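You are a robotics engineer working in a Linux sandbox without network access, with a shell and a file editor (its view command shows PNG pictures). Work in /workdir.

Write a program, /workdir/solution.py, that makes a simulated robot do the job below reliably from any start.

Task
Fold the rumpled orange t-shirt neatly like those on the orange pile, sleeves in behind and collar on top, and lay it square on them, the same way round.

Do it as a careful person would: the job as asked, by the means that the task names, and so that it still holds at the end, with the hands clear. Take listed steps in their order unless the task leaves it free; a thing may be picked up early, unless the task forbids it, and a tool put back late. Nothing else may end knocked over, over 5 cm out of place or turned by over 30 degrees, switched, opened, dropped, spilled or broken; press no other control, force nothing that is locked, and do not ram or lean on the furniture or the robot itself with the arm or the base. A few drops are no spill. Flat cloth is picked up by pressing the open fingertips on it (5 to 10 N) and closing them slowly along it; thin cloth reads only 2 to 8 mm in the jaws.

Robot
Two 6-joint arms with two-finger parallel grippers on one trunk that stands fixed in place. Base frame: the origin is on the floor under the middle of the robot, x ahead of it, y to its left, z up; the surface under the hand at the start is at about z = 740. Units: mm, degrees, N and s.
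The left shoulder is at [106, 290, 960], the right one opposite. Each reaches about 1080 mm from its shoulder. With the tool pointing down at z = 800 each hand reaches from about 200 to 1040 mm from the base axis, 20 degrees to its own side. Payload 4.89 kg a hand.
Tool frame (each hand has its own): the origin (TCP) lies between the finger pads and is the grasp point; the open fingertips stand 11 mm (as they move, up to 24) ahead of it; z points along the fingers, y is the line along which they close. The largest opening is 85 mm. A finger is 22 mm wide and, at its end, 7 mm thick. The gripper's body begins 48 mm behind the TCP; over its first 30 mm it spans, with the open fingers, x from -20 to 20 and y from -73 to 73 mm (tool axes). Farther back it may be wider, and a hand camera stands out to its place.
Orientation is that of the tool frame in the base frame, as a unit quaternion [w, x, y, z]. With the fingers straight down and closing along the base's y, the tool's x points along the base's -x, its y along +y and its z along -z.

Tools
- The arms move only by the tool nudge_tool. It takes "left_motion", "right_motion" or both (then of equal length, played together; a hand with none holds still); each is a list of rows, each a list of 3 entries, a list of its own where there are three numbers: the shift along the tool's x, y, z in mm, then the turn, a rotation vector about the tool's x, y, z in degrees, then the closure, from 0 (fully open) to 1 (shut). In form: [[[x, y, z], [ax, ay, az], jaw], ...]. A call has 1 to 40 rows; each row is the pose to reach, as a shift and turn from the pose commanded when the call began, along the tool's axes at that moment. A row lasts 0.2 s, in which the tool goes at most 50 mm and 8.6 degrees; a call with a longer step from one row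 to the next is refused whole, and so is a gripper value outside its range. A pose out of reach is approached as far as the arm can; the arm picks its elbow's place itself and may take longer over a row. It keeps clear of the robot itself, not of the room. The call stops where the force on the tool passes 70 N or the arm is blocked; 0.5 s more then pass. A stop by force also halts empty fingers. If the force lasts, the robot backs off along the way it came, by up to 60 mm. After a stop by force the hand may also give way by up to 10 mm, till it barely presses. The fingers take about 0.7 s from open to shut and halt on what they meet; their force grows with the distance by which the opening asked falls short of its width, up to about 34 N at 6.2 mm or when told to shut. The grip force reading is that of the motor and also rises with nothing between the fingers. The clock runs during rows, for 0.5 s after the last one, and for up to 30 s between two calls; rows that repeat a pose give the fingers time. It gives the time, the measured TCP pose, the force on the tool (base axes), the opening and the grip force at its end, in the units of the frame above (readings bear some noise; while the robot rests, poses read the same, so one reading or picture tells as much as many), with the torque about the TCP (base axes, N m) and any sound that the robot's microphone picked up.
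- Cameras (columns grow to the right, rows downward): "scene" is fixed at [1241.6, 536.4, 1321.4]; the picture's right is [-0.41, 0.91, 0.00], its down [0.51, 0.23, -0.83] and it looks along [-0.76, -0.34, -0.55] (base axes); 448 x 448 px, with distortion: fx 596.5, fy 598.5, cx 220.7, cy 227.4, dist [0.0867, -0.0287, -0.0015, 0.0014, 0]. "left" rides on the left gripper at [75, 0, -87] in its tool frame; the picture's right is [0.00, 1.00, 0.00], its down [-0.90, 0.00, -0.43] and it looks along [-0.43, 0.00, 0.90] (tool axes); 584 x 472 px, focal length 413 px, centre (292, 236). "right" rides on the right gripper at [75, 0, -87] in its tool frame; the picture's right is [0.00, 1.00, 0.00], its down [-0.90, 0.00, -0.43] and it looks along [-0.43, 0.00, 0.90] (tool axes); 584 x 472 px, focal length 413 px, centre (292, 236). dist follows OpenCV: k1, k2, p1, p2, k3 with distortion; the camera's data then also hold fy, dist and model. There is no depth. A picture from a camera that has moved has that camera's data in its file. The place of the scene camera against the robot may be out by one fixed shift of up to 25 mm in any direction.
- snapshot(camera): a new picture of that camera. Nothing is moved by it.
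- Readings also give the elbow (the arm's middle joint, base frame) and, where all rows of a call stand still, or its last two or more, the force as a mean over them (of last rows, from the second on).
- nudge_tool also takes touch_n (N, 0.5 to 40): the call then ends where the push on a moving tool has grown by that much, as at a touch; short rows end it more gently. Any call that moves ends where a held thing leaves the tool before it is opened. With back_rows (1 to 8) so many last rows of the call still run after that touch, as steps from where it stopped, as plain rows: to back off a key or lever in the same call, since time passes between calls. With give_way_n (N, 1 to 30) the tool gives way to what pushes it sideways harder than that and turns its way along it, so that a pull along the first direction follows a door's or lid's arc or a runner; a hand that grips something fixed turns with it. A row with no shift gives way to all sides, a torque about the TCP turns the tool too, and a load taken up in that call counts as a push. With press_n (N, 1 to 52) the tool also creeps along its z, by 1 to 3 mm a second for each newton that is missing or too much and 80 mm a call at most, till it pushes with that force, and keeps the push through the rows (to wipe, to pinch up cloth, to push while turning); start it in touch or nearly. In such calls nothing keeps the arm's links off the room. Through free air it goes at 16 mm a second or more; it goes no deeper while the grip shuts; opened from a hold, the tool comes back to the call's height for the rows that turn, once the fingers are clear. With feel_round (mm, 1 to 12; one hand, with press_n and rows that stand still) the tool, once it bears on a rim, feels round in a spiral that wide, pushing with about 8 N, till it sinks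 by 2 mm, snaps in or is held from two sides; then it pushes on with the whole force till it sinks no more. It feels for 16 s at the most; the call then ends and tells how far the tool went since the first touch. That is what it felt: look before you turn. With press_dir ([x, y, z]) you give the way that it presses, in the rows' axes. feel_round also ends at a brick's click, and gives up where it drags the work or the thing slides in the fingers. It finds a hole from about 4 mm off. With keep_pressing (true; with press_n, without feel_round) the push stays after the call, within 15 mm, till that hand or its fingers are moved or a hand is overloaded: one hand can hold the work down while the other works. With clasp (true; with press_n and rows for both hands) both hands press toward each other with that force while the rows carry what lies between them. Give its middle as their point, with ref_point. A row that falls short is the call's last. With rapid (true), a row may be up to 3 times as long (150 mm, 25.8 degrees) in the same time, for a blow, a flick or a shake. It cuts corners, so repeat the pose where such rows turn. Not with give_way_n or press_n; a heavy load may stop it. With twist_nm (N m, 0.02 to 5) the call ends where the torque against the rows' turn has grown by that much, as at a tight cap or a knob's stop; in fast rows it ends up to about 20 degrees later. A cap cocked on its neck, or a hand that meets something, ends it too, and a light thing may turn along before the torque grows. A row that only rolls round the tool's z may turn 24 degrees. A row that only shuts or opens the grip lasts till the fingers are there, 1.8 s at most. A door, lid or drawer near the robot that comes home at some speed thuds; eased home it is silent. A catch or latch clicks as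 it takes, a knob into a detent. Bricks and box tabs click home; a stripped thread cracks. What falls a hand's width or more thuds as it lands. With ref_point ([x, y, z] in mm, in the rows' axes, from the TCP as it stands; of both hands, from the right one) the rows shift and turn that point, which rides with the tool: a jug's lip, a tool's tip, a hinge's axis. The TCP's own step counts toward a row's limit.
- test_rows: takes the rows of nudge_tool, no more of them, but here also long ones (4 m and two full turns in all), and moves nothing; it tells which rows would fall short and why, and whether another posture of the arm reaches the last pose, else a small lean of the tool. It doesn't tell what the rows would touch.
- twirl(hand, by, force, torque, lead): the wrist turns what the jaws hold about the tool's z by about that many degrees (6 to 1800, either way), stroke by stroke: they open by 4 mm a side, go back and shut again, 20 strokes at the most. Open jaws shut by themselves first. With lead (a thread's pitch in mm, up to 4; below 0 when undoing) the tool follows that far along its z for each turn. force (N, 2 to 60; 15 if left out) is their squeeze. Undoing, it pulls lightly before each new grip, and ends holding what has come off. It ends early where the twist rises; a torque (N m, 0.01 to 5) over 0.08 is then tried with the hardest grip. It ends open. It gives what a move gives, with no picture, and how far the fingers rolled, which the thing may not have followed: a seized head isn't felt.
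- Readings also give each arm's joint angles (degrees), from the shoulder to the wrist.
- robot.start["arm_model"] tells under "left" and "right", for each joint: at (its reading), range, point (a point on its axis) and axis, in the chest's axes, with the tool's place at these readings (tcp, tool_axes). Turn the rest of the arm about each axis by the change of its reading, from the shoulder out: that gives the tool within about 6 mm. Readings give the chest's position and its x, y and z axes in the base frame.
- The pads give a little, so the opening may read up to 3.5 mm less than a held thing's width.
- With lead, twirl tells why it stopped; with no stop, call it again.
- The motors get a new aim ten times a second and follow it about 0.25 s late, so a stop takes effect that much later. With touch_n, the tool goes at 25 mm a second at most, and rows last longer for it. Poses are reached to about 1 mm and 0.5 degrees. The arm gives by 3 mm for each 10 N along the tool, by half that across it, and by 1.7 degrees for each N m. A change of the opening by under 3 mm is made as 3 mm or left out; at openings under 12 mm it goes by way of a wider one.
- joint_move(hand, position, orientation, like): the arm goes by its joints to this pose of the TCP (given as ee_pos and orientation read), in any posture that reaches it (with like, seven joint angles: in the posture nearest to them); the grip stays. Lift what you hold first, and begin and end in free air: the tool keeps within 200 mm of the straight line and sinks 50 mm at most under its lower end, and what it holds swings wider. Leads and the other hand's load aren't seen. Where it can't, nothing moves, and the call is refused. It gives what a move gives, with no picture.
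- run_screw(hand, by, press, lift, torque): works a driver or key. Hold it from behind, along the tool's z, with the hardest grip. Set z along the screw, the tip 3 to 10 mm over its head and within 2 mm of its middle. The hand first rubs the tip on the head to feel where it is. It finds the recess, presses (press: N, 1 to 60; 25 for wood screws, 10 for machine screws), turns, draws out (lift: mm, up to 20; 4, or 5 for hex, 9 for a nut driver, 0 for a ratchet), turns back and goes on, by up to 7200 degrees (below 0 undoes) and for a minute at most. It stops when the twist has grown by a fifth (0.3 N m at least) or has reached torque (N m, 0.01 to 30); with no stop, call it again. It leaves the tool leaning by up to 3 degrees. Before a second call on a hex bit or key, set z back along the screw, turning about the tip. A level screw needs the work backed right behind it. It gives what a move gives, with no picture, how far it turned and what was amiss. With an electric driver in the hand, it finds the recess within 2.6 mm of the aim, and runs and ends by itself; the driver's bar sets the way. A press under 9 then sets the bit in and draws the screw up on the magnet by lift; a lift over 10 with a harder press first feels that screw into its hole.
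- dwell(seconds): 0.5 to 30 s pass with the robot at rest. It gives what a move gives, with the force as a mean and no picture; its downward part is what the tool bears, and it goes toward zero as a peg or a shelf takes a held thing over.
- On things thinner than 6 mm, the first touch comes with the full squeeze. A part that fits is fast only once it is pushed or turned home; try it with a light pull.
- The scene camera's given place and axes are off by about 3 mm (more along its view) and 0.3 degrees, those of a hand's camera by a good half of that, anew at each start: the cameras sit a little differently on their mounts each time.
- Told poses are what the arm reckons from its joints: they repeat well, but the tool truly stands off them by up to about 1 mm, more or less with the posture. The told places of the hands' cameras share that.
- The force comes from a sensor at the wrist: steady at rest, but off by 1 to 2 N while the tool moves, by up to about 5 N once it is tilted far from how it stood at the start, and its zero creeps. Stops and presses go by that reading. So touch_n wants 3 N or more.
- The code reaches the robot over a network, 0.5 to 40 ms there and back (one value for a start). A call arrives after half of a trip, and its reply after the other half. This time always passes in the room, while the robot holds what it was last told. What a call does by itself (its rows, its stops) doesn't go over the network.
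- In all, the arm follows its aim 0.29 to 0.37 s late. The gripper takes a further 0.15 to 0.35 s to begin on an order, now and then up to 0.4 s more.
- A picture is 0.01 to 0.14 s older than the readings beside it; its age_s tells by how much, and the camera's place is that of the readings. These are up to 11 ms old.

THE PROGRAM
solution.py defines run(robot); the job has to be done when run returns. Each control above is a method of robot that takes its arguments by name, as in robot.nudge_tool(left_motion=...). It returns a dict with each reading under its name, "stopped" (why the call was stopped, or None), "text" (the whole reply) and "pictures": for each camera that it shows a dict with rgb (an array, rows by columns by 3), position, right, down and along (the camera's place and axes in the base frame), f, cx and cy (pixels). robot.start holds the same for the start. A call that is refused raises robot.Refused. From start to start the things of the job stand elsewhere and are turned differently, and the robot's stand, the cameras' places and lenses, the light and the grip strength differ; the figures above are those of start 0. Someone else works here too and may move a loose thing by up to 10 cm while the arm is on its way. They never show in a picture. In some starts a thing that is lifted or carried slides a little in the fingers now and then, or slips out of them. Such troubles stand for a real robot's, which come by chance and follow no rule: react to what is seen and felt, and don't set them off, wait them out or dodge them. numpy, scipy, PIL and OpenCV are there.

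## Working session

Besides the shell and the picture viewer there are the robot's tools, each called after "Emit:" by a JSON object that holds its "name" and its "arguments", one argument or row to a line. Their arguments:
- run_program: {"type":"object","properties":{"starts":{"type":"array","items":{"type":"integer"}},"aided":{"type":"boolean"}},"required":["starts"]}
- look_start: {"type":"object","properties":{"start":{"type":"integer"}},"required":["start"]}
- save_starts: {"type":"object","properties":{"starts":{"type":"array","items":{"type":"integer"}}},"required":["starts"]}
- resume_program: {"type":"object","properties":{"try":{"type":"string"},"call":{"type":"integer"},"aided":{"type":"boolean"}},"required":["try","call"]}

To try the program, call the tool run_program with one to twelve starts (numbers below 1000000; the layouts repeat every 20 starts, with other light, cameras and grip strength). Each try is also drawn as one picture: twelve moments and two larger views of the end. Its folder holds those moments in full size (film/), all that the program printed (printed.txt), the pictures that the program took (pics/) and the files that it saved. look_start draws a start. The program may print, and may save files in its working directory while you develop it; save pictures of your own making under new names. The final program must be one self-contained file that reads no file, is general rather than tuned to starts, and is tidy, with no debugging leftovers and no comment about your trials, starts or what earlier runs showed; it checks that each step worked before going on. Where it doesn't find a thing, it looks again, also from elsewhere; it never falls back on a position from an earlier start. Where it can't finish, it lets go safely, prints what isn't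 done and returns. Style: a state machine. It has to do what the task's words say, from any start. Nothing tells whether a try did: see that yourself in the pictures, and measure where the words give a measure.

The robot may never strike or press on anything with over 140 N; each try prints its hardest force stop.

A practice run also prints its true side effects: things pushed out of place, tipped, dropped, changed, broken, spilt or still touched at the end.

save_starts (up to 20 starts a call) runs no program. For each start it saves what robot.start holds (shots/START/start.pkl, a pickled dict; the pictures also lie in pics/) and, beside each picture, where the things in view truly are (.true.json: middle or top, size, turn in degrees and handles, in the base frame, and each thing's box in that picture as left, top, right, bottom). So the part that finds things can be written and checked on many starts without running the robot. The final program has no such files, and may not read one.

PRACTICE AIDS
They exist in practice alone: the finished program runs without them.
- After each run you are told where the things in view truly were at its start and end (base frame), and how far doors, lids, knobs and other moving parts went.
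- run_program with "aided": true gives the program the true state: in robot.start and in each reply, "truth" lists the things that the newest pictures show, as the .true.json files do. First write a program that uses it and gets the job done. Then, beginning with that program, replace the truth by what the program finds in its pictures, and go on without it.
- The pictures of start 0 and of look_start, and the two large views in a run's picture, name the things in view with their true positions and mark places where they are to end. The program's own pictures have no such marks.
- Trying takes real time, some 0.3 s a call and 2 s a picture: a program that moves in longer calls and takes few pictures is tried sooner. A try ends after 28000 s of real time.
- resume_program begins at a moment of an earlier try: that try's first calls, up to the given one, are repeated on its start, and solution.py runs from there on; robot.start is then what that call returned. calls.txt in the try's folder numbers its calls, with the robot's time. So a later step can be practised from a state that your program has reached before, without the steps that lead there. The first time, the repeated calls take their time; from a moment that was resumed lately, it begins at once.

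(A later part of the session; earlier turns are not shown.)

View /workdir/pics/tails.png

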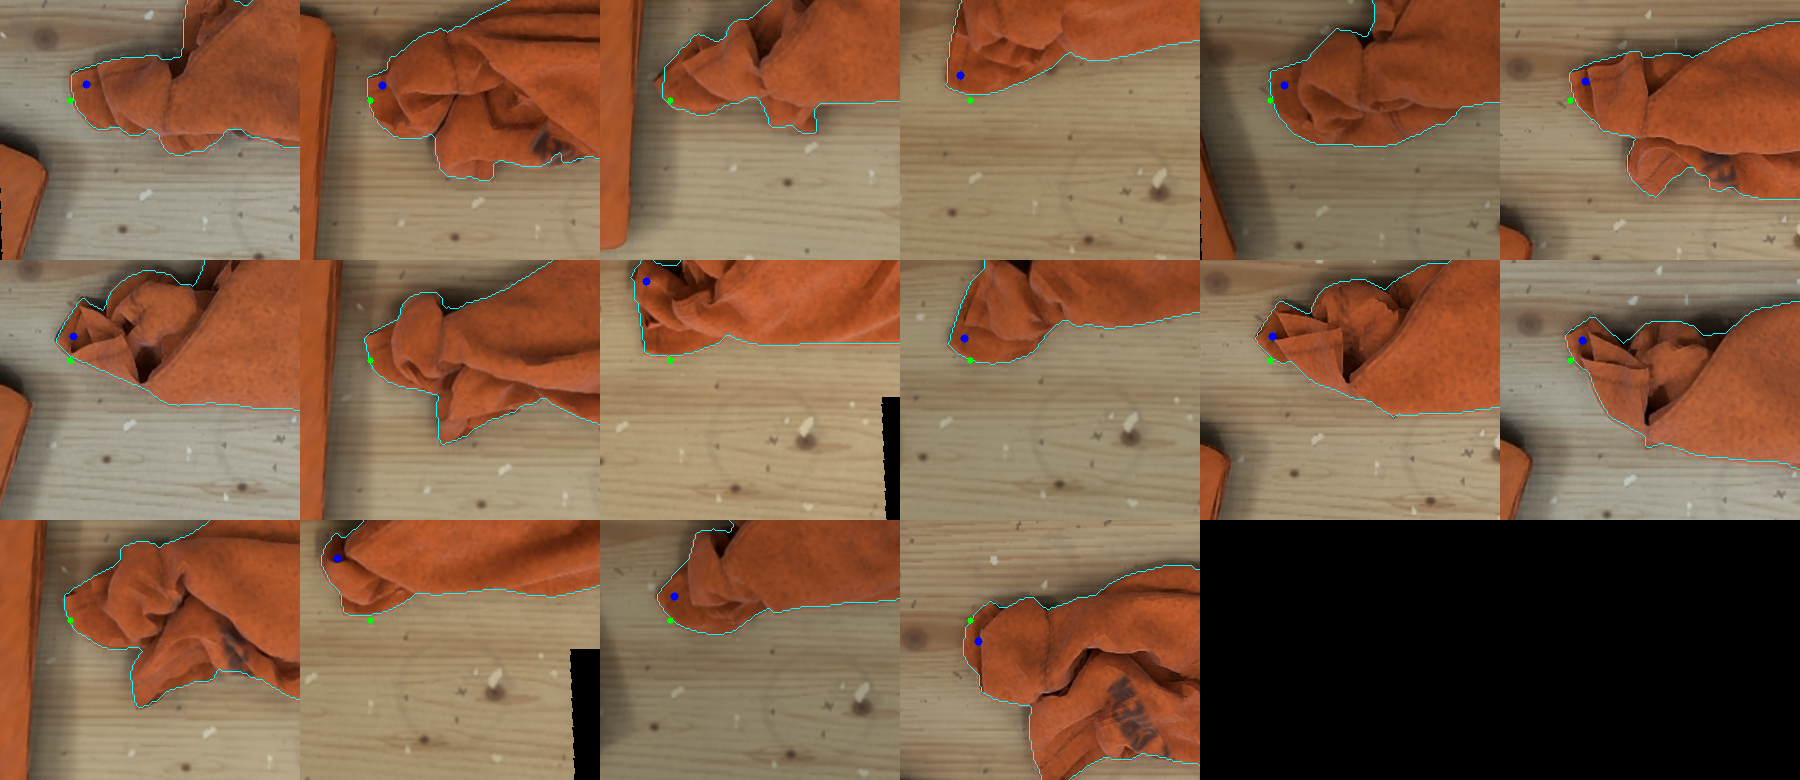

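```bash
cd /workdir/src; wc -l *; cat a_head.py b_arms.py
```

```text
   83 a_head.py
  348 b_arms.py
  224 c_vision.py
  655 total
"""Folds a rumpled t-shirt like those on the pile and lays it square on them.

The shirt is worked in five holds. After each the robot looks, and what it sees picks the next state:

  heap     one hand lifts a corner; the other takes the tail, and they spread the shirt along that diagonal
  spread   it is lifted by one side seam and laid out flat, face up
  flat     it is lifted across its middle and laid down with the hem behind the shoulders
  halved   it is lifted along one side and let down on the pile so that both sleeves go in behind
  stacked  the result is checked, and the pile is slid home if it had to be moved into reach

Units are mm, degrees, N and s, in the robot's base frame.
"""
import cv2
import numpy as np
from scipy import ndimage
from scipy.spatial.transform import Rotation

HANDS = ("left", "right")
SIDE = {"left": 1.0, "right": -1.0}
UP = np.array([0.0, 0.0, 1.0])
TABLE_Z = 740.0
PILE_Z = 779.0


class Trouble(Exception):
    """A step did not work; the hands are cleared and the robot looks again."""


class Impossible(Exception):
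    """The job cannot be finished."""


# ---------------------------------------------------------------------------------------------- geometry

def unit(v):
    v = np.asarray(v, float)
    return v / np.linalg.norm(v, axis=-1, keepdims=True)


def dot(a, b):
    return (a * b).sum(-1)


def bearing(v):
    return float(np.degrees(np.arctan2(v[1], v[0])))


def toward(degrees):
    return np.stack([np.cos(np.radians(degrees)), np.sin(np.radians(degrees))], -1)


def wrap(degrees, period=360):
    return (degrees + period / 2) % period - period / 2


class Frame:
    """A place and a pair of axes on the table. Calling it turns its own coordinates into the base frame's."""

    def __init__(self, origin, axes):
        self.origin = np.asarray(origin, float)
        self.axes = np.asarray(axes, float)

    @classmethod
    def at(cls, origin, heading, mirror=1):
        return cls(origin, [toward(heading), mirror * toward(heading + 90)])

    def __call__(self, points):
        return np.asarray(points, float) @ self.axes + self.origin

    def local(self, points):
        return (np.asarray(points, float) - self.origin) @ np.linalg.inv(self.axes)

    def shifted(self, by):
        return Frame(self.origin + by, self.axes)

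    @property
    def heading(self):
        return bearing(self.axes[0])

    @property
    def mirror(self):
        return np.sign(np.linalg.det(self.axes))


# ---------------------------------------------------------------------------------------------- the arms' shape
# A hand's state is (x, y, z, yaw, tilt, lean, opening): the place of the fingertips, the turn about the vertical,
# the least tilt of the fingers away from the arm's foot, their lean to the side, and the gap between them.
# The right arm is reckoned as a mirrored left one.

STATE = {"x": 0, "y": 1, "z": 2, "yaw": 3, "tilt": 4, "lean": 5, "opening": 6}
FINGERS_DOWN = Rotation.from_euler("y", 180, degrees=True)
FOOT = np.array([60.0, 420.0, 960.0])
UPPER_ARM, FOREARM, WRIST_SIDE, WRIST_DROP = 425.0, 392.0, 134.0, 100.0
TIP = 24.0
HAND = 242.0 + TIP
STRETCHED = 805.0
WIDE_OPEN = 85.0
LINK_RADII = np.array([88.0, 95, 38, 40, 40, 42, 25, 25])
LEANS = {"left": np.array([(tilt, lean) for tilt in range(0, 71, 10) for lean in (0, -10, -20, -30)]),
         "right": np.array([(0, lean) for lean in (0, 10, 20, 30)])}
LEAN_PAIRS = np.indices([len(LEANS[hand]) for hand in HANDS]).reshape(2, -1)


def fingers_short(opening):
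    """How much less far open fingertips stand out than shut ones."""
    return 57 - np.sqrt(57 ** 2 - max(opening / 2 - 6, 0) ** 2)


def posture(hand, tips):
    """For fingertip places: the bearing of the arm, the tilt needed to get there, and the reach to spare."""
    x, y, height = np.moveaxis(np.asarray(tips, float) * [1, SIDE[hand], 1] - FOOT, -1, 0)
    across = np.maximum(np.hypot(x, y), 150)
    heading = SIDE[hand] * (np.arctan2(y, x) + np.arcsin(WRIST_SIDE / across))
    out = np.sqrt(across ** 2 - WRIST_SIDE ** 2)
    span, wrist = np.hypot(out, height), np.hypot(WRIST_DROP, HAND)
    bend = np.arccos(np.clip((span ** 2 + wrist ** 2 - STRETCHED ** 2) / (2 * span * wrist), -1, 1))
    tilt = np.maximum(0, np.arctan2(height, out) - bend + np.arctan2(HAND, WRIST_DROP))
    return np.degrees(heading), np.degrees(tilt), STRETCHED + wrist - span


def wrist_of(tips, pointing):
    """The two corners of the left wrist, the normal of the arm's plane, and how far the arm is stretched."""
    lower = tips - HAND * pointing
    x, y, _ = np.moveaxis(lower - FOOT, -1, 0)
    angle = np.arctan2(y, x) + np.arcsin(np.minimum(1, WRIST_SIDE / np.hypot(x, y)))
    normal = np.stack([-np.sin(angle), np.cos(angle), 0 * angle], -1)
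    upper = lower - WRIST_DROP * unit(np.cross(pointing, normal))
    return lower, upper, normal, np.linalg.norm(upper + WRIST_SIDE * normal - FOOT, axis=-1)


def tool_poses(hand, states):
    """Tool positions and rotations for hand states, tilted outward as far as the reach demands."""
    mirror = np.array([1, SIDE[hand], 1])
    heading, least, _ = posture(hand, states[:, :3])
    forward = np.column_stack([toward(heading), 0 * heading])
    hinge = np.cross(forward, UP)
    leaning = states[:, 5:6] * forward
    tilts = np.maximum(least, states[:, 4])[:, None] + np.arange(0, 40, 4.0)
    turns = tilts[..., None] * hinge[:, None] + leaning[:, None]
    pointing = Rotation.from_rotvec(turns.reshape(-1, 3), degrees=True).apply(-UP).reshape(turns.shape)
    spans = np.minimum.accumulate(wrist_of((states[:, :3] * mirror)[:, None], pointing * mirror)[3], axis=1)
    tilt = np.array([np.interp(-max(STRETCHED + 0.5, s[-1] + 0.01), -s, t) for s, t in zip(spans, tilts)])
    rotations = (Rotation.from_rotvec(tilt[:, None] * hinge + leaning, degrees=True)
                 * Rotation.from_rotvec(states[:, 3:4] * UP, degrees=True) * FINGERS_DOWN)
    return states[:, :3] - TIP * rotations.apply(UP), rotations


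def links(hand, states):
    """The axes of the arm's links, hand and camera for hand states, and how far the arm is stretched."""
    mirror = np.array([1, SIDE[hand], 1])
    tool, rotations = tool_poses(hand, states)
    tool, x, z = tool * mirror, rotations.apply([1, 0, 0]) * mirror, rotations.apply(UP) * mirror
    lower, upper, normal, span = wrist_of(tool + TIP * z, z)
    forward = np.cross(normal, UP)
    rise = np.arctan2(upper[:, 2] - FOOT[2], dot(upper - FOOT, forward))
    rise += np.arccos(np.clip((span ** 2 + UPPER_ARM ** 2 - FOREARM ** 2) / (2 * UPPER_ARM * span), -1, 1))
    elbow = FOOT + UPPER_ARM * (np.cos(rise)[:, None] * forward + np.sin(rise)[:, None] * UP)
    camera = tool + 75 * x - 87 * z
    axes = [(FOOT - 138 * normal, elbow - 138 * normal), (elbow - 147 * normal, elbow - 27 * normal),
            (elbow - 7 * normal, upper + 127 * normal), (upper + 137 * normal, upper),
            (upper + (upper - lower) / 5, lower), (lower - 20 * z, lower + 170 * z),
            (tool - 50 * z, tool + 10 * z), (camera, camera - 25 * z)]
    return np.array(axes).transpose(2, 0, 1, 3) * mirror, span


def clearance(left, right):
    """The least gap between the two arms' links."""
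    points = left[:, :, :1] + np.linspace(0, 1, 7)[:, None] * (left[:, :, 1:] - left[:, :, :1])
    start = right[:, None, None, :, 0]
    along = right[:, None, None, :, 1] - start
    offset = points[:, :, :, None] - start
    share = np.clip(dot(offset, along) / dot(along, along), 0, 1)
    distance = np.linalg.norm(offset - share[..., None] * along, axis=-1).min(2)
    return (distance - LINK_RADII[:, None] - LINK_RADII).min((1, 2))


def try_leans(states):
    """For one state of each hand and every pair of leans: the gap between the arms and any overstretch."""
    axes, spans = [], []
    for hand, picks in zip(HANDS, LEAN_PAIRS):
        leaning = np.tile(states[hand], (len(LEANS[hand]), 1))
        leaning[:, 4:6] = LEANS[hand]
        link_axes, span = links(hand, leaning)
        axes.append(link_axes[picks])
        spans.append(span[picks])
    return clearance(*axes), np.maximum(0, np.maximum(*spans) - STRETCHED - 2)


def keep_apart(paths):
    """Fills in how the wrists lean along a path of both hands, so that the arms clear each other."""
    steps = np.maximum(*[np.linalg.norm(np.diff(path[:, :3], axis=0), axis=1) for path in paths.values()])
    travel = np.r_[0, np.cumsum(steps + 1e-3)]
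    stops = np.unique(np.r_[np.searchsorted(travel, np.arange(0, travel[-1], 40)), len(travel) - 1])
    for path in paths.values():
        path[:, 4:6] = path[0, 4:6] * np.maximum(0, 1 - travel / min(travel[-1], 200))[:, None]
    if clearance(*[links(hand, paths[hand][stops])[0] for hand in HANDS]).min() > 16:
        return
    options = np.hstack([LEANS[hand][picks] for hand, picks in zip(HANDS, LEAN_PAIRS)]).astype(float)
    first = np.r_[paths["left"][0, 4:6], paths["right"][0, 4:6]]
    change = 3 * ((options[:, None] - options) ** 2).sum(-1)
    cost = 3 * ((options - first) ** 2).sum(1)
    came_from = []
    for stop in stops[1:]:
        gap, overstretch = try_leans({hand: paths[hand][stop] for hand in HANDS})
        upright = 0.3 if paths["left"][stop, 2] > TABLE_Z + 120 else 5
        came_from.append((cost[:, None] + change).argmin(0))
        cost = (cost[:, None] + change).min(0) + upright * (options ** 2).sum(1)
        cost += 100 * np.maximum(0, 20 - gap) ** 2 + 1e4 * overstretch
    picks = [cost.argmin()]
    for choices in came_from[:0:-1]:
        picks.insert(0, choices[picks[0]])
    leans = np.vstack([first, options[picks]])
    for column in range(4):
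        paths[HANDS[column // 2]][:, 4 + column % 2] = np.interp(travel, travel[stops], leans[:, column])


def to(xy=None, z=None, **more):
    """A waypoint: the parts of a hand's state that are to change."""
    if xy is not None:
        more.update(x=xy[0], y=xy[1])
    if z is not None:
        more.update(z=z)
    return more


# ---------------------------------------------------------------------------------------------- moving

class Arms:
    """Moves the hands along waypoints, and pinches, holds and lets go of cloth."""

    ROW_TIME = 0.2
    PINCH_FORCE = 7
    EMPTY = 0.8

    def __init__(self, robot):
        self.robot = robot
        self.readings = dict(robot.start)
        self.holding = set()
        self.state = {hand: np.r_[np.zeros(6), min(self.width(hand), WIDE_OPEN)] for hand in HANDS}
        self.aim = {}
        for hand in HANDS:
            self.take_bearings(hand)

    def width(self, hand):
        return self.readings[hand + "_width"]

    def force(self, hand):
        return np.array(self.readings[hand + "_ft_force"], float)

    def xy(self, hand):
        return self.state[hand][:2].copy()

    def take_bearings(self, hand):
        """Sets the hand's state to its measured pose."""
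        position = np.array(self.readings[hand + "_ee_pos"], float)
        rotation = Rotation.from_quat(np.roll(self.readings[hand + "_orientation"], -1))
        state = np.r_[position + TIP * rotation.apply(UP), 0, self.state[hand][4:]]
        turn = (FINGERS_DOWN * tool_poses(hand, state[None])[1][0].inv() * rotation * FINGERS_DOWN).apply([1, 0, 0])
        heading = posture(hand, state[:3])[0]
        state[3] = heading + wrap(bearing(turn) - heading)
        self.state[hand], self.aim[hand] = state, (position, rotation)

    def play(self, rows, **options):
        """Sends rows of hand states. Raises Trouble if they are stopped, fall short or lose the cloth."""
        for first in range(0, len(next(iter(rows.values()))), 40):
            call, ends = dict(options), {}
            for hand, states in rows.items():
                states = states[first:first + 40]
                positions, rotations = tool_poses(hand, states)
                position, rotation = self.aim[hand]
                shifts = rotation.inv().apply(positions - position)
                turns = (rotation.inv() * rotations).as_rotvec(degrees=True)
                jaws = np.clip(1 - states[:, 6] / WIDE_OPEN, 0, 1)
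                call[hand + "_motion"] = [list(row) for row in zip(shifts.tolist(), turns.tolist(), jaws.tolist())]
                ends[hand] = states[-1].copy(), (positions[-1], rotations[-1])
                if self.strides(np.vstack([position, positions]), Rotation.concatenate([rotation, rotations])).max() > 49:
                    call["rapid"] = True
            try:
                reply = self.robot.nudge_tool(**call)
            except self.robot.Refused as refusal:
                raise Trouble(f"a move was refused: {refusal}")
            self.readings.update(reply)
            miss = 0
            for hand in rows:
                self.state[hand], self.aim[hand] = ends[hand]
                off = np.linalg.norm(reply[hand + "_ee_pos"] - self.aim[hand][0])
                if reply["stopped"] or "press_n" in options or off > 12 or any("out of reach" in key for key in reply):
                    self.take_bearings(hand)
                miss = max(miss, off)
            if any(self.width(hand) < self.EMPTY for hand in self.holding):
                raise Trouble("the shirt slipped from a hand")
            if reply["stopped"] or miss > 45:
                raise Trouble(reply["stopped"] or "a move fell short")

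    @staticmethod
    def strides(positions, rotations):
        """Length of each step between poses, a turn counting as the shift that takes as long."""
        turns = np.degrees((rotations[:-1].inv() * rotations[1:]).magnitude())
        return np.maximum(np.linalg.norm(np.diff(positions, axis=0), axis=1), 5.9 * turns)

    def go(self, ways, speed=650, push=1800, settle=0, **options):
        """Takes each hand through its waypoints, all in step, speeding up and slowing down evenly."""
        paths = {}
        for hand, waypoints in ways.items():
            knots = [self.state[hand]]
            for waypoint in waypoints:
                knots.append(knots[-1].copy())
                knots[-1][[STATE[name] for name in waypoint]] = list(waypoint.values())
                heading = posture(hand, knots[-1][:3])[0]
                knots[-1][3] = np.clip(knots[-1][3], heading - 160, heading + 160)
            at = np.linspace(0, len(waypoints), 121)
            paths[hand] = np.column_stack([np.interp(at, range(len(knots)), part) for part in np.transpose(knots)])
        if len(paths) == 2:
            keep_apart(paths)
        travel = np.r_[0, np.cumsum(np.max([self.strides(*tool_poses(*item)) for item in paths.items()], 0) + 1e-4)]
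        length = travel[-1]
        speed = min(speed, np.sqrt(length * push))
        ramp = speed / push
        duration = length / speed + ramp
        t = np.linspace(0, duration, int(np.ceil(duration / self.ROW_TIME)) + 1)[1:]
        done = np.select([t < ramp, t > duration - ramp], [push * t ** 2 / 2, length - push * (duration - t) ** 2 / 2],
                         speed * (t - ramp / 2))
        done = np.r_[done, [length] * settle]
        self.play({hand: np.column_stack([np.interp(done, travel, part) for part in path.T])
                   for hand, path in paths.items()}, **options)

    def travel(self, goals, **options):
        """Takes empty hands to their goals, rising clear of the table first."""
        self.go({hand: [to(z=max(self.state[hand][2], TABLE_Z + 170)), goal] for hand, goal in goals.items()}, **options)

    def aside(self, hand, work):
        """A goal that keeps a hand out of the way of the other one's work."""
        y = max(450, SIDE[hand] * work[1] + 450)
        return to((420, SIDE[hand] * y), TABLE_Z + 360, yaw=0, opening=WIDE_OPEN)

    def photograph(self, spots):
        """Pictures from above the spots (by hand), or from as near to there as the hands can point down."""
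        goals = {}
        for hand, (x, y) in spots.items():
            x, z = max(x, 380), TABLE_Z + 520
            while posture(hand, [x, y, z])[1] > 0:
                if z > TABLE_Z + 390:
                    z -= 20
                else:
                    x, y = x - 10, y + 25 * np.sign(SIDE[hand] * FOOT[1] - y)
            goals[hand] = to((x, y), z, yaw=0, opening=WIDE_OPEN)
        if len(goals) == 1 and not self.holding:
            idle, = set(HANDS) - set(goals)
            goals[idle] = self.aside(idle, (x, y))
        self.travel(goals, settle=1)
        return [self.robot.snapshot(camera=hand)["pictures"][hand] for hand in spots]

    @staticmethod
    def pinch_yaw(hand, spot, ridge, turn, opening):
        """The yaw that raises a ridge nearest to the one wanted with level fingertips, and leaves room to turn."""
        heading, tilt, _ = posture(hand, [*spot, TABLE_Z])
        room = np.degrees(np.arcsin(min(1, 2 / (opening * np.sin(np.radians(tilt)) + 1e-6))))
        off = np.clip(wrap(ridge - heading, 180), -room, room)
        return heading - turn / 2 + wrap(off + turn / 2, 180)

    def pinch(self, spots, ridge, opening, turn=0, z=TABLE_Z):
        """Pinches up a ridge of cloth at each hand's (spot, inward direction), trying again farther in on a miss."""
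        for attempt in range(3):
            gap = opening + 6 * attempt
            todo = {hand: spot + 8 * attempt * inward for hand, (spot, inward) in spots.items() if hand not in self.holding}
            goals = {hand: to(spot, z + 60, yaw=self.pinch_yaw(hand, spot, ridge, turn, gap), opening=gap)
                     for hand, spot in todo.items()}
            if attempt:
                self.go({hand: [to(z=z + 40), goal] for hand, goal in goals.items()})
            else:
                work = next(iter(todo.values()))
                self.travel({**{hand: self.aside(hand, work) for hand in HANDS if hand not in self.holding}, **goals})
            self.go({hand: [to(z=z + 3 - fingers_short(gap))] for hand in todo}, speed=200, push=1200)
            gaps = gap * np.r_[1, np.linspace(1, 0, 9), 0, 0, 0]
            rows = {hand: np.tile(self.state[hand], (len(gaps), 1)) for hand in todo}
            for states in rows.values():
                states[:, 6] = gaps
                states[1::2, :2] += 1.5 * toward(states[0, 3])  # a slight rub keeps the fingers from sticking
            self.play(rows, press_n=self.PINCH_FORCE)
            if any(self.width(hand) > 5 for hand in todo):  # cloth may be trapped under the tips, not between them
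                self.go({hand: [to(z=z + 20)] for hand in todo}, settle=2)
            self.holding |= {hand for hand in todo if self.width(hand) >= self.EMPTY}
            if self.holding >= set(spots):
                return
        raise Trouble("the fingers caught no cloth")

    def release(self, away=(0, 0), hands=HANDS):
        """Opens the hands that hold cloth and draws them up out of it."""
        rows = {hand: np.tile(self.state[hand], (5, 1)) for hand in self.holding & set(hands)}
        self.holding -= set(rows)
        for states in rows.values():
            states[:, 6] = 40
            states[1:, 2] += 70 * np.array([0.1, 0.35, 0.7, 1])
            states[1:, :2] += np.outer([0.35, 0.7, 0.9, 1], away)
        if rows:
            self.play(rows)


class Bar:
    """Both hands carrying one line of the shirt. Its poses are (middle, bearing from right to left hand, z)."""

    def __init__(self, arms, stretch=0):
        self.arms = arms
        line = arms.xy("left") - arms.xy("right")
        self.length = np.linalg.norm(line) + stretch
        self.yaw = {hand: arms.state[hand][3] - bearing(line) for hand in HANDS}
        self.start = (arms.xy("left") + arms.xy("right")) / 2, bearing(line), min(arms.state[h][2] for h in HANDS)

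    def move(self, poses, speed, push=1200, settle=0):
        self.arms.go({hand: [to(middle + SIDE[hand] * self.length / 2 * toward(angle), z, yaw=self.yaw[hand] + angle)
                             for middle, angle, z in poses] for hand in HANDS}, speed, push, settle)

    def lift(self, pose, upright=0.25, **pace):
        """Rises to a pose, straight up for the first share of the way."""
        (middle, angle, z), (end_middle, end_angle, end_z) = self.start, pose
        shares = np.linspace(0, 1, 7)[1:]
        self.move([(middle + across * (end_middle - middle), angle + across * wrap(end_angle - angle), z + up * (end_z - z))
                   for across, up in zip(np.maximum(0, (shares - upright) / (1 - upright)), np.minimum(1, 1.3 * shares))],
                  **pace)

    def pull_taut(self, pose, longest):
        """Draws the hands apart in short steps till the cloth between them pulls."""
        def tension():
            return (self.arms.force("right") - self.arms.force("left"))[:2] @ toward(pose[1]) / 2

        slack = tension()
        while self.length < longest and tension() - slack < 1.2:
            self.length += 24
            self.move([pose], speed=450)
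        self.length -= 10
```

```bash
cd /workdir/src; cat c_vision.py
```

```text
# ---------------------------------------------------------------------------------------------- vision

def outline(*lines, step=10):
    """Points along polylines that have the cloth on their right, with the outward normal at each."""
    points, normals = [], []
    for line in lines:
        for a, b in zip(np.array(line[:-1], float), np.array(line[1:], float)):
            n = max(1, round(np.linalg.norm(b - a) / step))
            points += [a + (b - a) * (i + 0.5) / n for i in range(n)]
            normals += [toward(bearing(b - a) + 90)] * n
    return np.array(points), np.array(normals)


def both_sides(line):
    return line, [(u, -v) for u, v in reversed(line)]


# The shirt's own coordinates: u runs from the hem to the collar, v to the left of the middle line, face up.
HALF_WIDTH = 237
FOLD_U = 330
PRINT_U = 505
SHOULDER = [(622, 190), (660, 96), (680, 74), (664, 36), (660, 0)]
SPREAD = outline([(10, HALF_WIDTH), (400, HALF_WIDTH), (392, 295), (525, 345), (612, 200), (650, 110)])
FLAT = outline(*both_sides([(0, 0), (0, HALF_WIDTH), (380, HALF_WIDTH)]), *both_sides(SHOULDER))
HALVED = outline(*both_sides([(FOLD_U - 10, 0), (FOLD_U - 10, 200)]), *both_sides(SHOULDER), step=7)
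# A folded shirt, about its middle.
PILE_HALF = np.array([186.0, 143.0])
PILE_SIDE = [(-183, 0), (-181, 122), (-170, 135), (133, 141), (145, 126), (152, 88), (169, 72), (156, 35), (155, 0)]
PILE = outline(*both_sides(PILE_SIDE))
CORNERS = np.array([(-1, -1), (-1, 1), (1, 1), (1, -1)])

FINGER = np.array([(0, 0.8), (0.17, 0.59), (0.27, 0.59), (0.29, 0.76), (0.21, 1), (0, 1)])


def project(picture, xy, z):
    d = np.concatenate([xy, np.full(xy.shape[:-1] + (1,), z)], -1).astype("f4") - np.float32(picture["position"])
    depth = np.maximum(d @ np.float32(picture["along"]), 1)
    return [np.float32(picture[centre] + picture["f"] * (d @ np.float32(picture[axis])) / depth)
            for centre, axis in (("cx", "right"), ("cy", "down"))]


def unhidden(picture, pile=None):
    """Mask of the pixels that show neither the fingers nor the pile."""
    rows, columns = picture["rgb"].shape[:2]
    mask = np.zeros((rows, columns), "u1")
    mask[2:-2, 2:-2] = 1
    for shape in (FINGER, [1, 0] + FINGER * [-1, 1]):
        cv2.fillPoly(mask, [np.int32(shape * [columns, rows])], 0)
    if pile is not None:
        corners = pile(CORNERS * (PILE_HALF + [12, 14]) + [4, -3])
        box = np.vstack([np.column_stack(project(picture, corners, z)) for z in (TABLE_Z, PILE_Z)])
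        cv2.fillConvexPoly(mask, cv2.convexHull(np.int32(box.clip(-20000, 20000))), 0)
    return mask


class Chart:
    """The table from straight above at height z, pieced together from the most upright view of each spot."""

    CELL = 2.0
    ORIGIN = np.array([240.0, -1400.0])
    GRID = ORIGIN + CELL * np.stack(np.indices((520, 1300)), -1)
    ORANGE = 0.42

    def __init__(self, pictures, z=TABLE_Z + 6, pile=None):
        shape = self.GRID.shape[:2]
        slant = np.full(shape, np.inf)
        bare = np.zeros(shape, bool)
        self.wood = np.zeros(shape, bool)
        self.redness = np.zeros(shape, "f4")
        for picture in pictures:
            u, v = project(picture, self.GRID, z)
            eye = np.asarray(picture["position"])
            lean = np.linalg.norm(self.GRID - eye[:2], axis=-1) / (eye[2] - z)
            shown = (cv2.remap(unhidden(picture, pile), u, v, cv2.INTER_NEAREST) > 0) & (lean < 1.3)
            smooth = cv2.GaussianBlur(picture["rgb"].astype("f4"), (0, 0), 0.8)
            red, green, blue = np.moveaxis(np.log(cv2.remap(smooth, u, v, cv2.INTER_LINEAR) + 4), -1, 0)
            plain = shown & (red - green < self.ORANGE)
            woodiness = red - blue + 0.15 * green
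            wood_level = np.percentile(woodiness[plain], 75) if plain.any() else 0
            bare |= plain & (green > np.log(55))
            better = shown & (lean < slant)
            slant[better] = lean[better]
            self.redness[better] = (red - green)[better]
            self.wood[better] = woodiness[better] > wood_level - 0.19
        self.seen = np.isfinite(slant)
        self.cloth = self.patches(self.redness > self.ORANGE)
        self.footprint = self.patches(self.cloth & ~bare)
        self.field = cv2.GaussianBlur(np.float32(np.where(self.cloth, 1, -1) * self.seen), (0, 0), 1)

    @classmethod
    def patches(cls, mask, least_area=2500):
        labels, _ = ndimage.label(ndimage.binary_fill_holes(ndimage.binary_opening(mask)))
        return (labels > 0) & (np.bincount(labels.ravel())[labels] * cls.CELL ** 2 > least_area)

    def sample(self, layer, points):
        cells = (np.asarray(points) - self.ORIGIN) / self.CELL
        return ndimage.map_coordinates(np.float32(layer), np.moveaxis(cells, -1, 0), order=1)

    def shirt(self, layer):
        """The largest patch of a layer, as points; empty if there is none."""
        labels, count = ndimage.label(layer)
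        return self.GRID[labels == (np.bincount(labels.ravel())[1:].argmax() + 1 if count else -1)]

    def table_edges(self, inside):
        """Near, left and right edges of the wooden top round a point on it, or as far as it was seen."""
        def run(strip, seen, start, step):
            wood = (strip & seen).sum(1) > 0.6 * np.maximum(seen.sum(1), 20)
            while 0 <= start + step < len(wood) and wood[start + step]:
                start += step
            return start

        top = self.wood | self.cloth
        row, column = np.int32((inside - self.ORIGIN) / self.CELL)
        band = slice(max(0, column - 150), column + 150)
        near = run(top[:, band], self.seen[:, band], row, -1)
        band = slice(near + 20, near + 220)
        left, right = (run(top[band].T, self.seen[band].T, column, step) for step in (1, -1))
        return self.ORIGIN[[0, 1, 1]] + self.CELL * np.array([near, left, right])

    def to_edge(self, points, directions, reach):
        """How far along each direction the cloth's edge lies; NaN where none is seen within reach."""
        steps = np.arange(-reach, reach + 1.0)
        field = self.sample(self.field, points[:, None] + steps[:, None] * directions[:, None])
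        edge = (field[:, 4:-5] > 0) & (field[:, 5:-4] <= 0) & (field[:, 9:] < -0.5)
        offsets = steps[4:-5] + 0.5
        return np.where(edge.any(1), offsets[np.where(edge, np.abs(offsets), np.inf).argmin(1)], np.nan)

    def search(self, shape, mirrors=(1,), keep=4):
        """The few poses at which an outline runs best between cloth and table."""
        cell = 8.0
        field = cv2.resize(self.field, None, fx=self.CELL / cell, fy=self.CELL / cell, interpolation=cv2.INTER_AREA)
        origin = self.ORIGIN + (cell - self.CELL) / 2
        points, normals = shape
        middle = (points.min(0) + points.max(0)) / 2
        size = int(np.linalg.norm(points - middle, axis=1).max() / cell) + 6
        found = []
        for mirror in mirrors:
            for heading in range(-180, 180, 5):
                turn = Frame.at((0, 0), heading, mirror)
                kernel = np.zeros((2 * size + 1, 2 * size + 1), "f4")
                for out in (-26, -12, 12, 26):
                    cells = np.rint(turn(points - middle + out * normals) / cell).astype(int) + size
                    np.add.at(kernel, tuple(cells.T), -np.sign(out))
                score = cv2.filter2D(field, -1, kernel, borderType=cv2.BORDER_CONSTANT)
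                best = np.array(np.unravel_index(score.argmax(), score.shape))
                found.append((score.max(), turn.shifted(origin + cell * best - turn(middle))))
        chosen = []
        for _, frame in sorted(found, key=lambda f: -f[0]):
            if all(frame.mirror != c.mirror or abs(wrap(frame.heading - c.heading)) > 25 for c in chosen):
                chosen.append(frame)
        return chosen[:keep]

    def refine(self, shape, frame, stiffness):
        """Bends a pose onto the cloth's edges. Returns it with the share of the outline that then fits."""
        points, normals = shape
        middle = points.mean(0)
        for reach in (50, 40, 30, 22, 16, 16, 16):
            out = unit(normals @ frame.axes)
            offset = self.to_edge(frame(points), out, reach + 5)
            weight = np.nan_to_num(1 / np.sqrt(1 + (4 * offset / reach) ** 2))
            (u, v), (nu, nv) = (points - middle).T, normals.T
            rows = np.column_stack([nu, nv, u * nv - v * nu, u * nu, v * nv, u * nv + v * nu]) * weight[:, None]
            metric = frame.axes @ frame.axes.T
            strain = np.array([metric[0, 0] - 1, metric[1, 1] - 1, metric[0, 1]]) / 2
            damping = np.diag([0.1, 0.1, 10, stiffness, stiffness, stiffness])
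            wanted = np.r_[np.nan_to_num(offset) * weight, 0, 0, 0, -stiffness * strain]
            du, dv, turn, su, sv, shear = np.linalg.lstsq(np.vstack([rows, damping]), wanted, rcond=None)[0]
            axes = np.array([[1 + su, shear + turn], [shear - turn, 1 + sv]]) @ frame.axes
            frame = Frame(frame(middle + [du, dv]) - middle @ axes, axes)
        offset = self.to_edge(frame(points), unit(normals @ frame.axes), 20)
        return frame, float(np.nan_to_num(1 / (1 + (offset / 9) ** 4)).mean())

    def fit(self, shape, stiffness, mirrors=(1,)):
        fits = [self.refine(shape, frame, stiffness) for frame in self.search(shape, mirrors)]
        return max(fits, key=lambda fit: fit[1])

    def lettering(self, frame, expected, within):
        """The middle of the chest print near an expected spot, in the frame's coordinates; None if it isn't seen."""
        half = np.array([30, 100])
        spots = expected + np.stack(np.mgrid[[slice(-r, r + 1, 2.0) for r in half + within]], -1)
        inside = self.sample(ndimage.binary_erosion(self.cloth, iterations=4), frame(spots)) > 0.9
        if not inside.any():
            return None
        redness = self.sample(self.redness, frame(spots))
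        ink = inside & (redness < np.median(redness[inside]) - 0.14)
        density = cv2.blur(np.float32(ink), (81, 21), borderType=cv2.BORDER_CONSTANT)
        if density.max() < 0.12:
            return None
        peak = spots[np.unravel_index(density.argmax(), density.shape)]
        letters = spots[ink & (np.abs(spots - peak) < half).all(-1)]
        return np.array([letters[:, 0].mean(), np.percentile(letters[:, 1], [2, 98]).mean()])

    def tips(self):
        """Spots just inside what sticks out of the shirt's footprint, with their inward directions.

        Narrow tips on the robot's side come first: they are the likeliest to be a free corner within reach.
        """
        body = self.shirt(self.footprint)
        if not len(body):
            return []
        found = []
        for tip in cv2.convexHull(np.float32(body))[:, 0]:
            inward = unit(body.mean(0) - tip)
            depth, distance = (body - tip) @ inward, np.linalg.norm(body - tip, axis=1)
            end = (distance < 32) & (depth < depth[distance < 32].min() + 20)
            if self.sample(self.seen, tip + 16 * toward(np.arange(0, 360, 30))).min() > 0.5:
                found.append(((distance < 50).sum() - 120 * inward[0], body[end].mean(0), inward))
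        chosen = []
        for _, spot, inward in sorted(found, key=lambda f: f[0]):
            if all(np.linalg.norm(spot - other) > 60 for other, _ in chosen):
                chosen.append((spot, inward))
        return chosen

    def tail(self, direction):
        """The spot just inside the shirt's farthest end in a direction; None if that end isn't in view."""
        body = self.shirt(self.cloth)
        if not len(body):
            return None
        tip = body[(body @ direction).argmax()]
        if self.sample(self.seen, [tip + 12 * direction])[0] < 0.5:
            return None
        return body[np.linalg.norm(body - tip, axis=1) < 32].mean(0)
```

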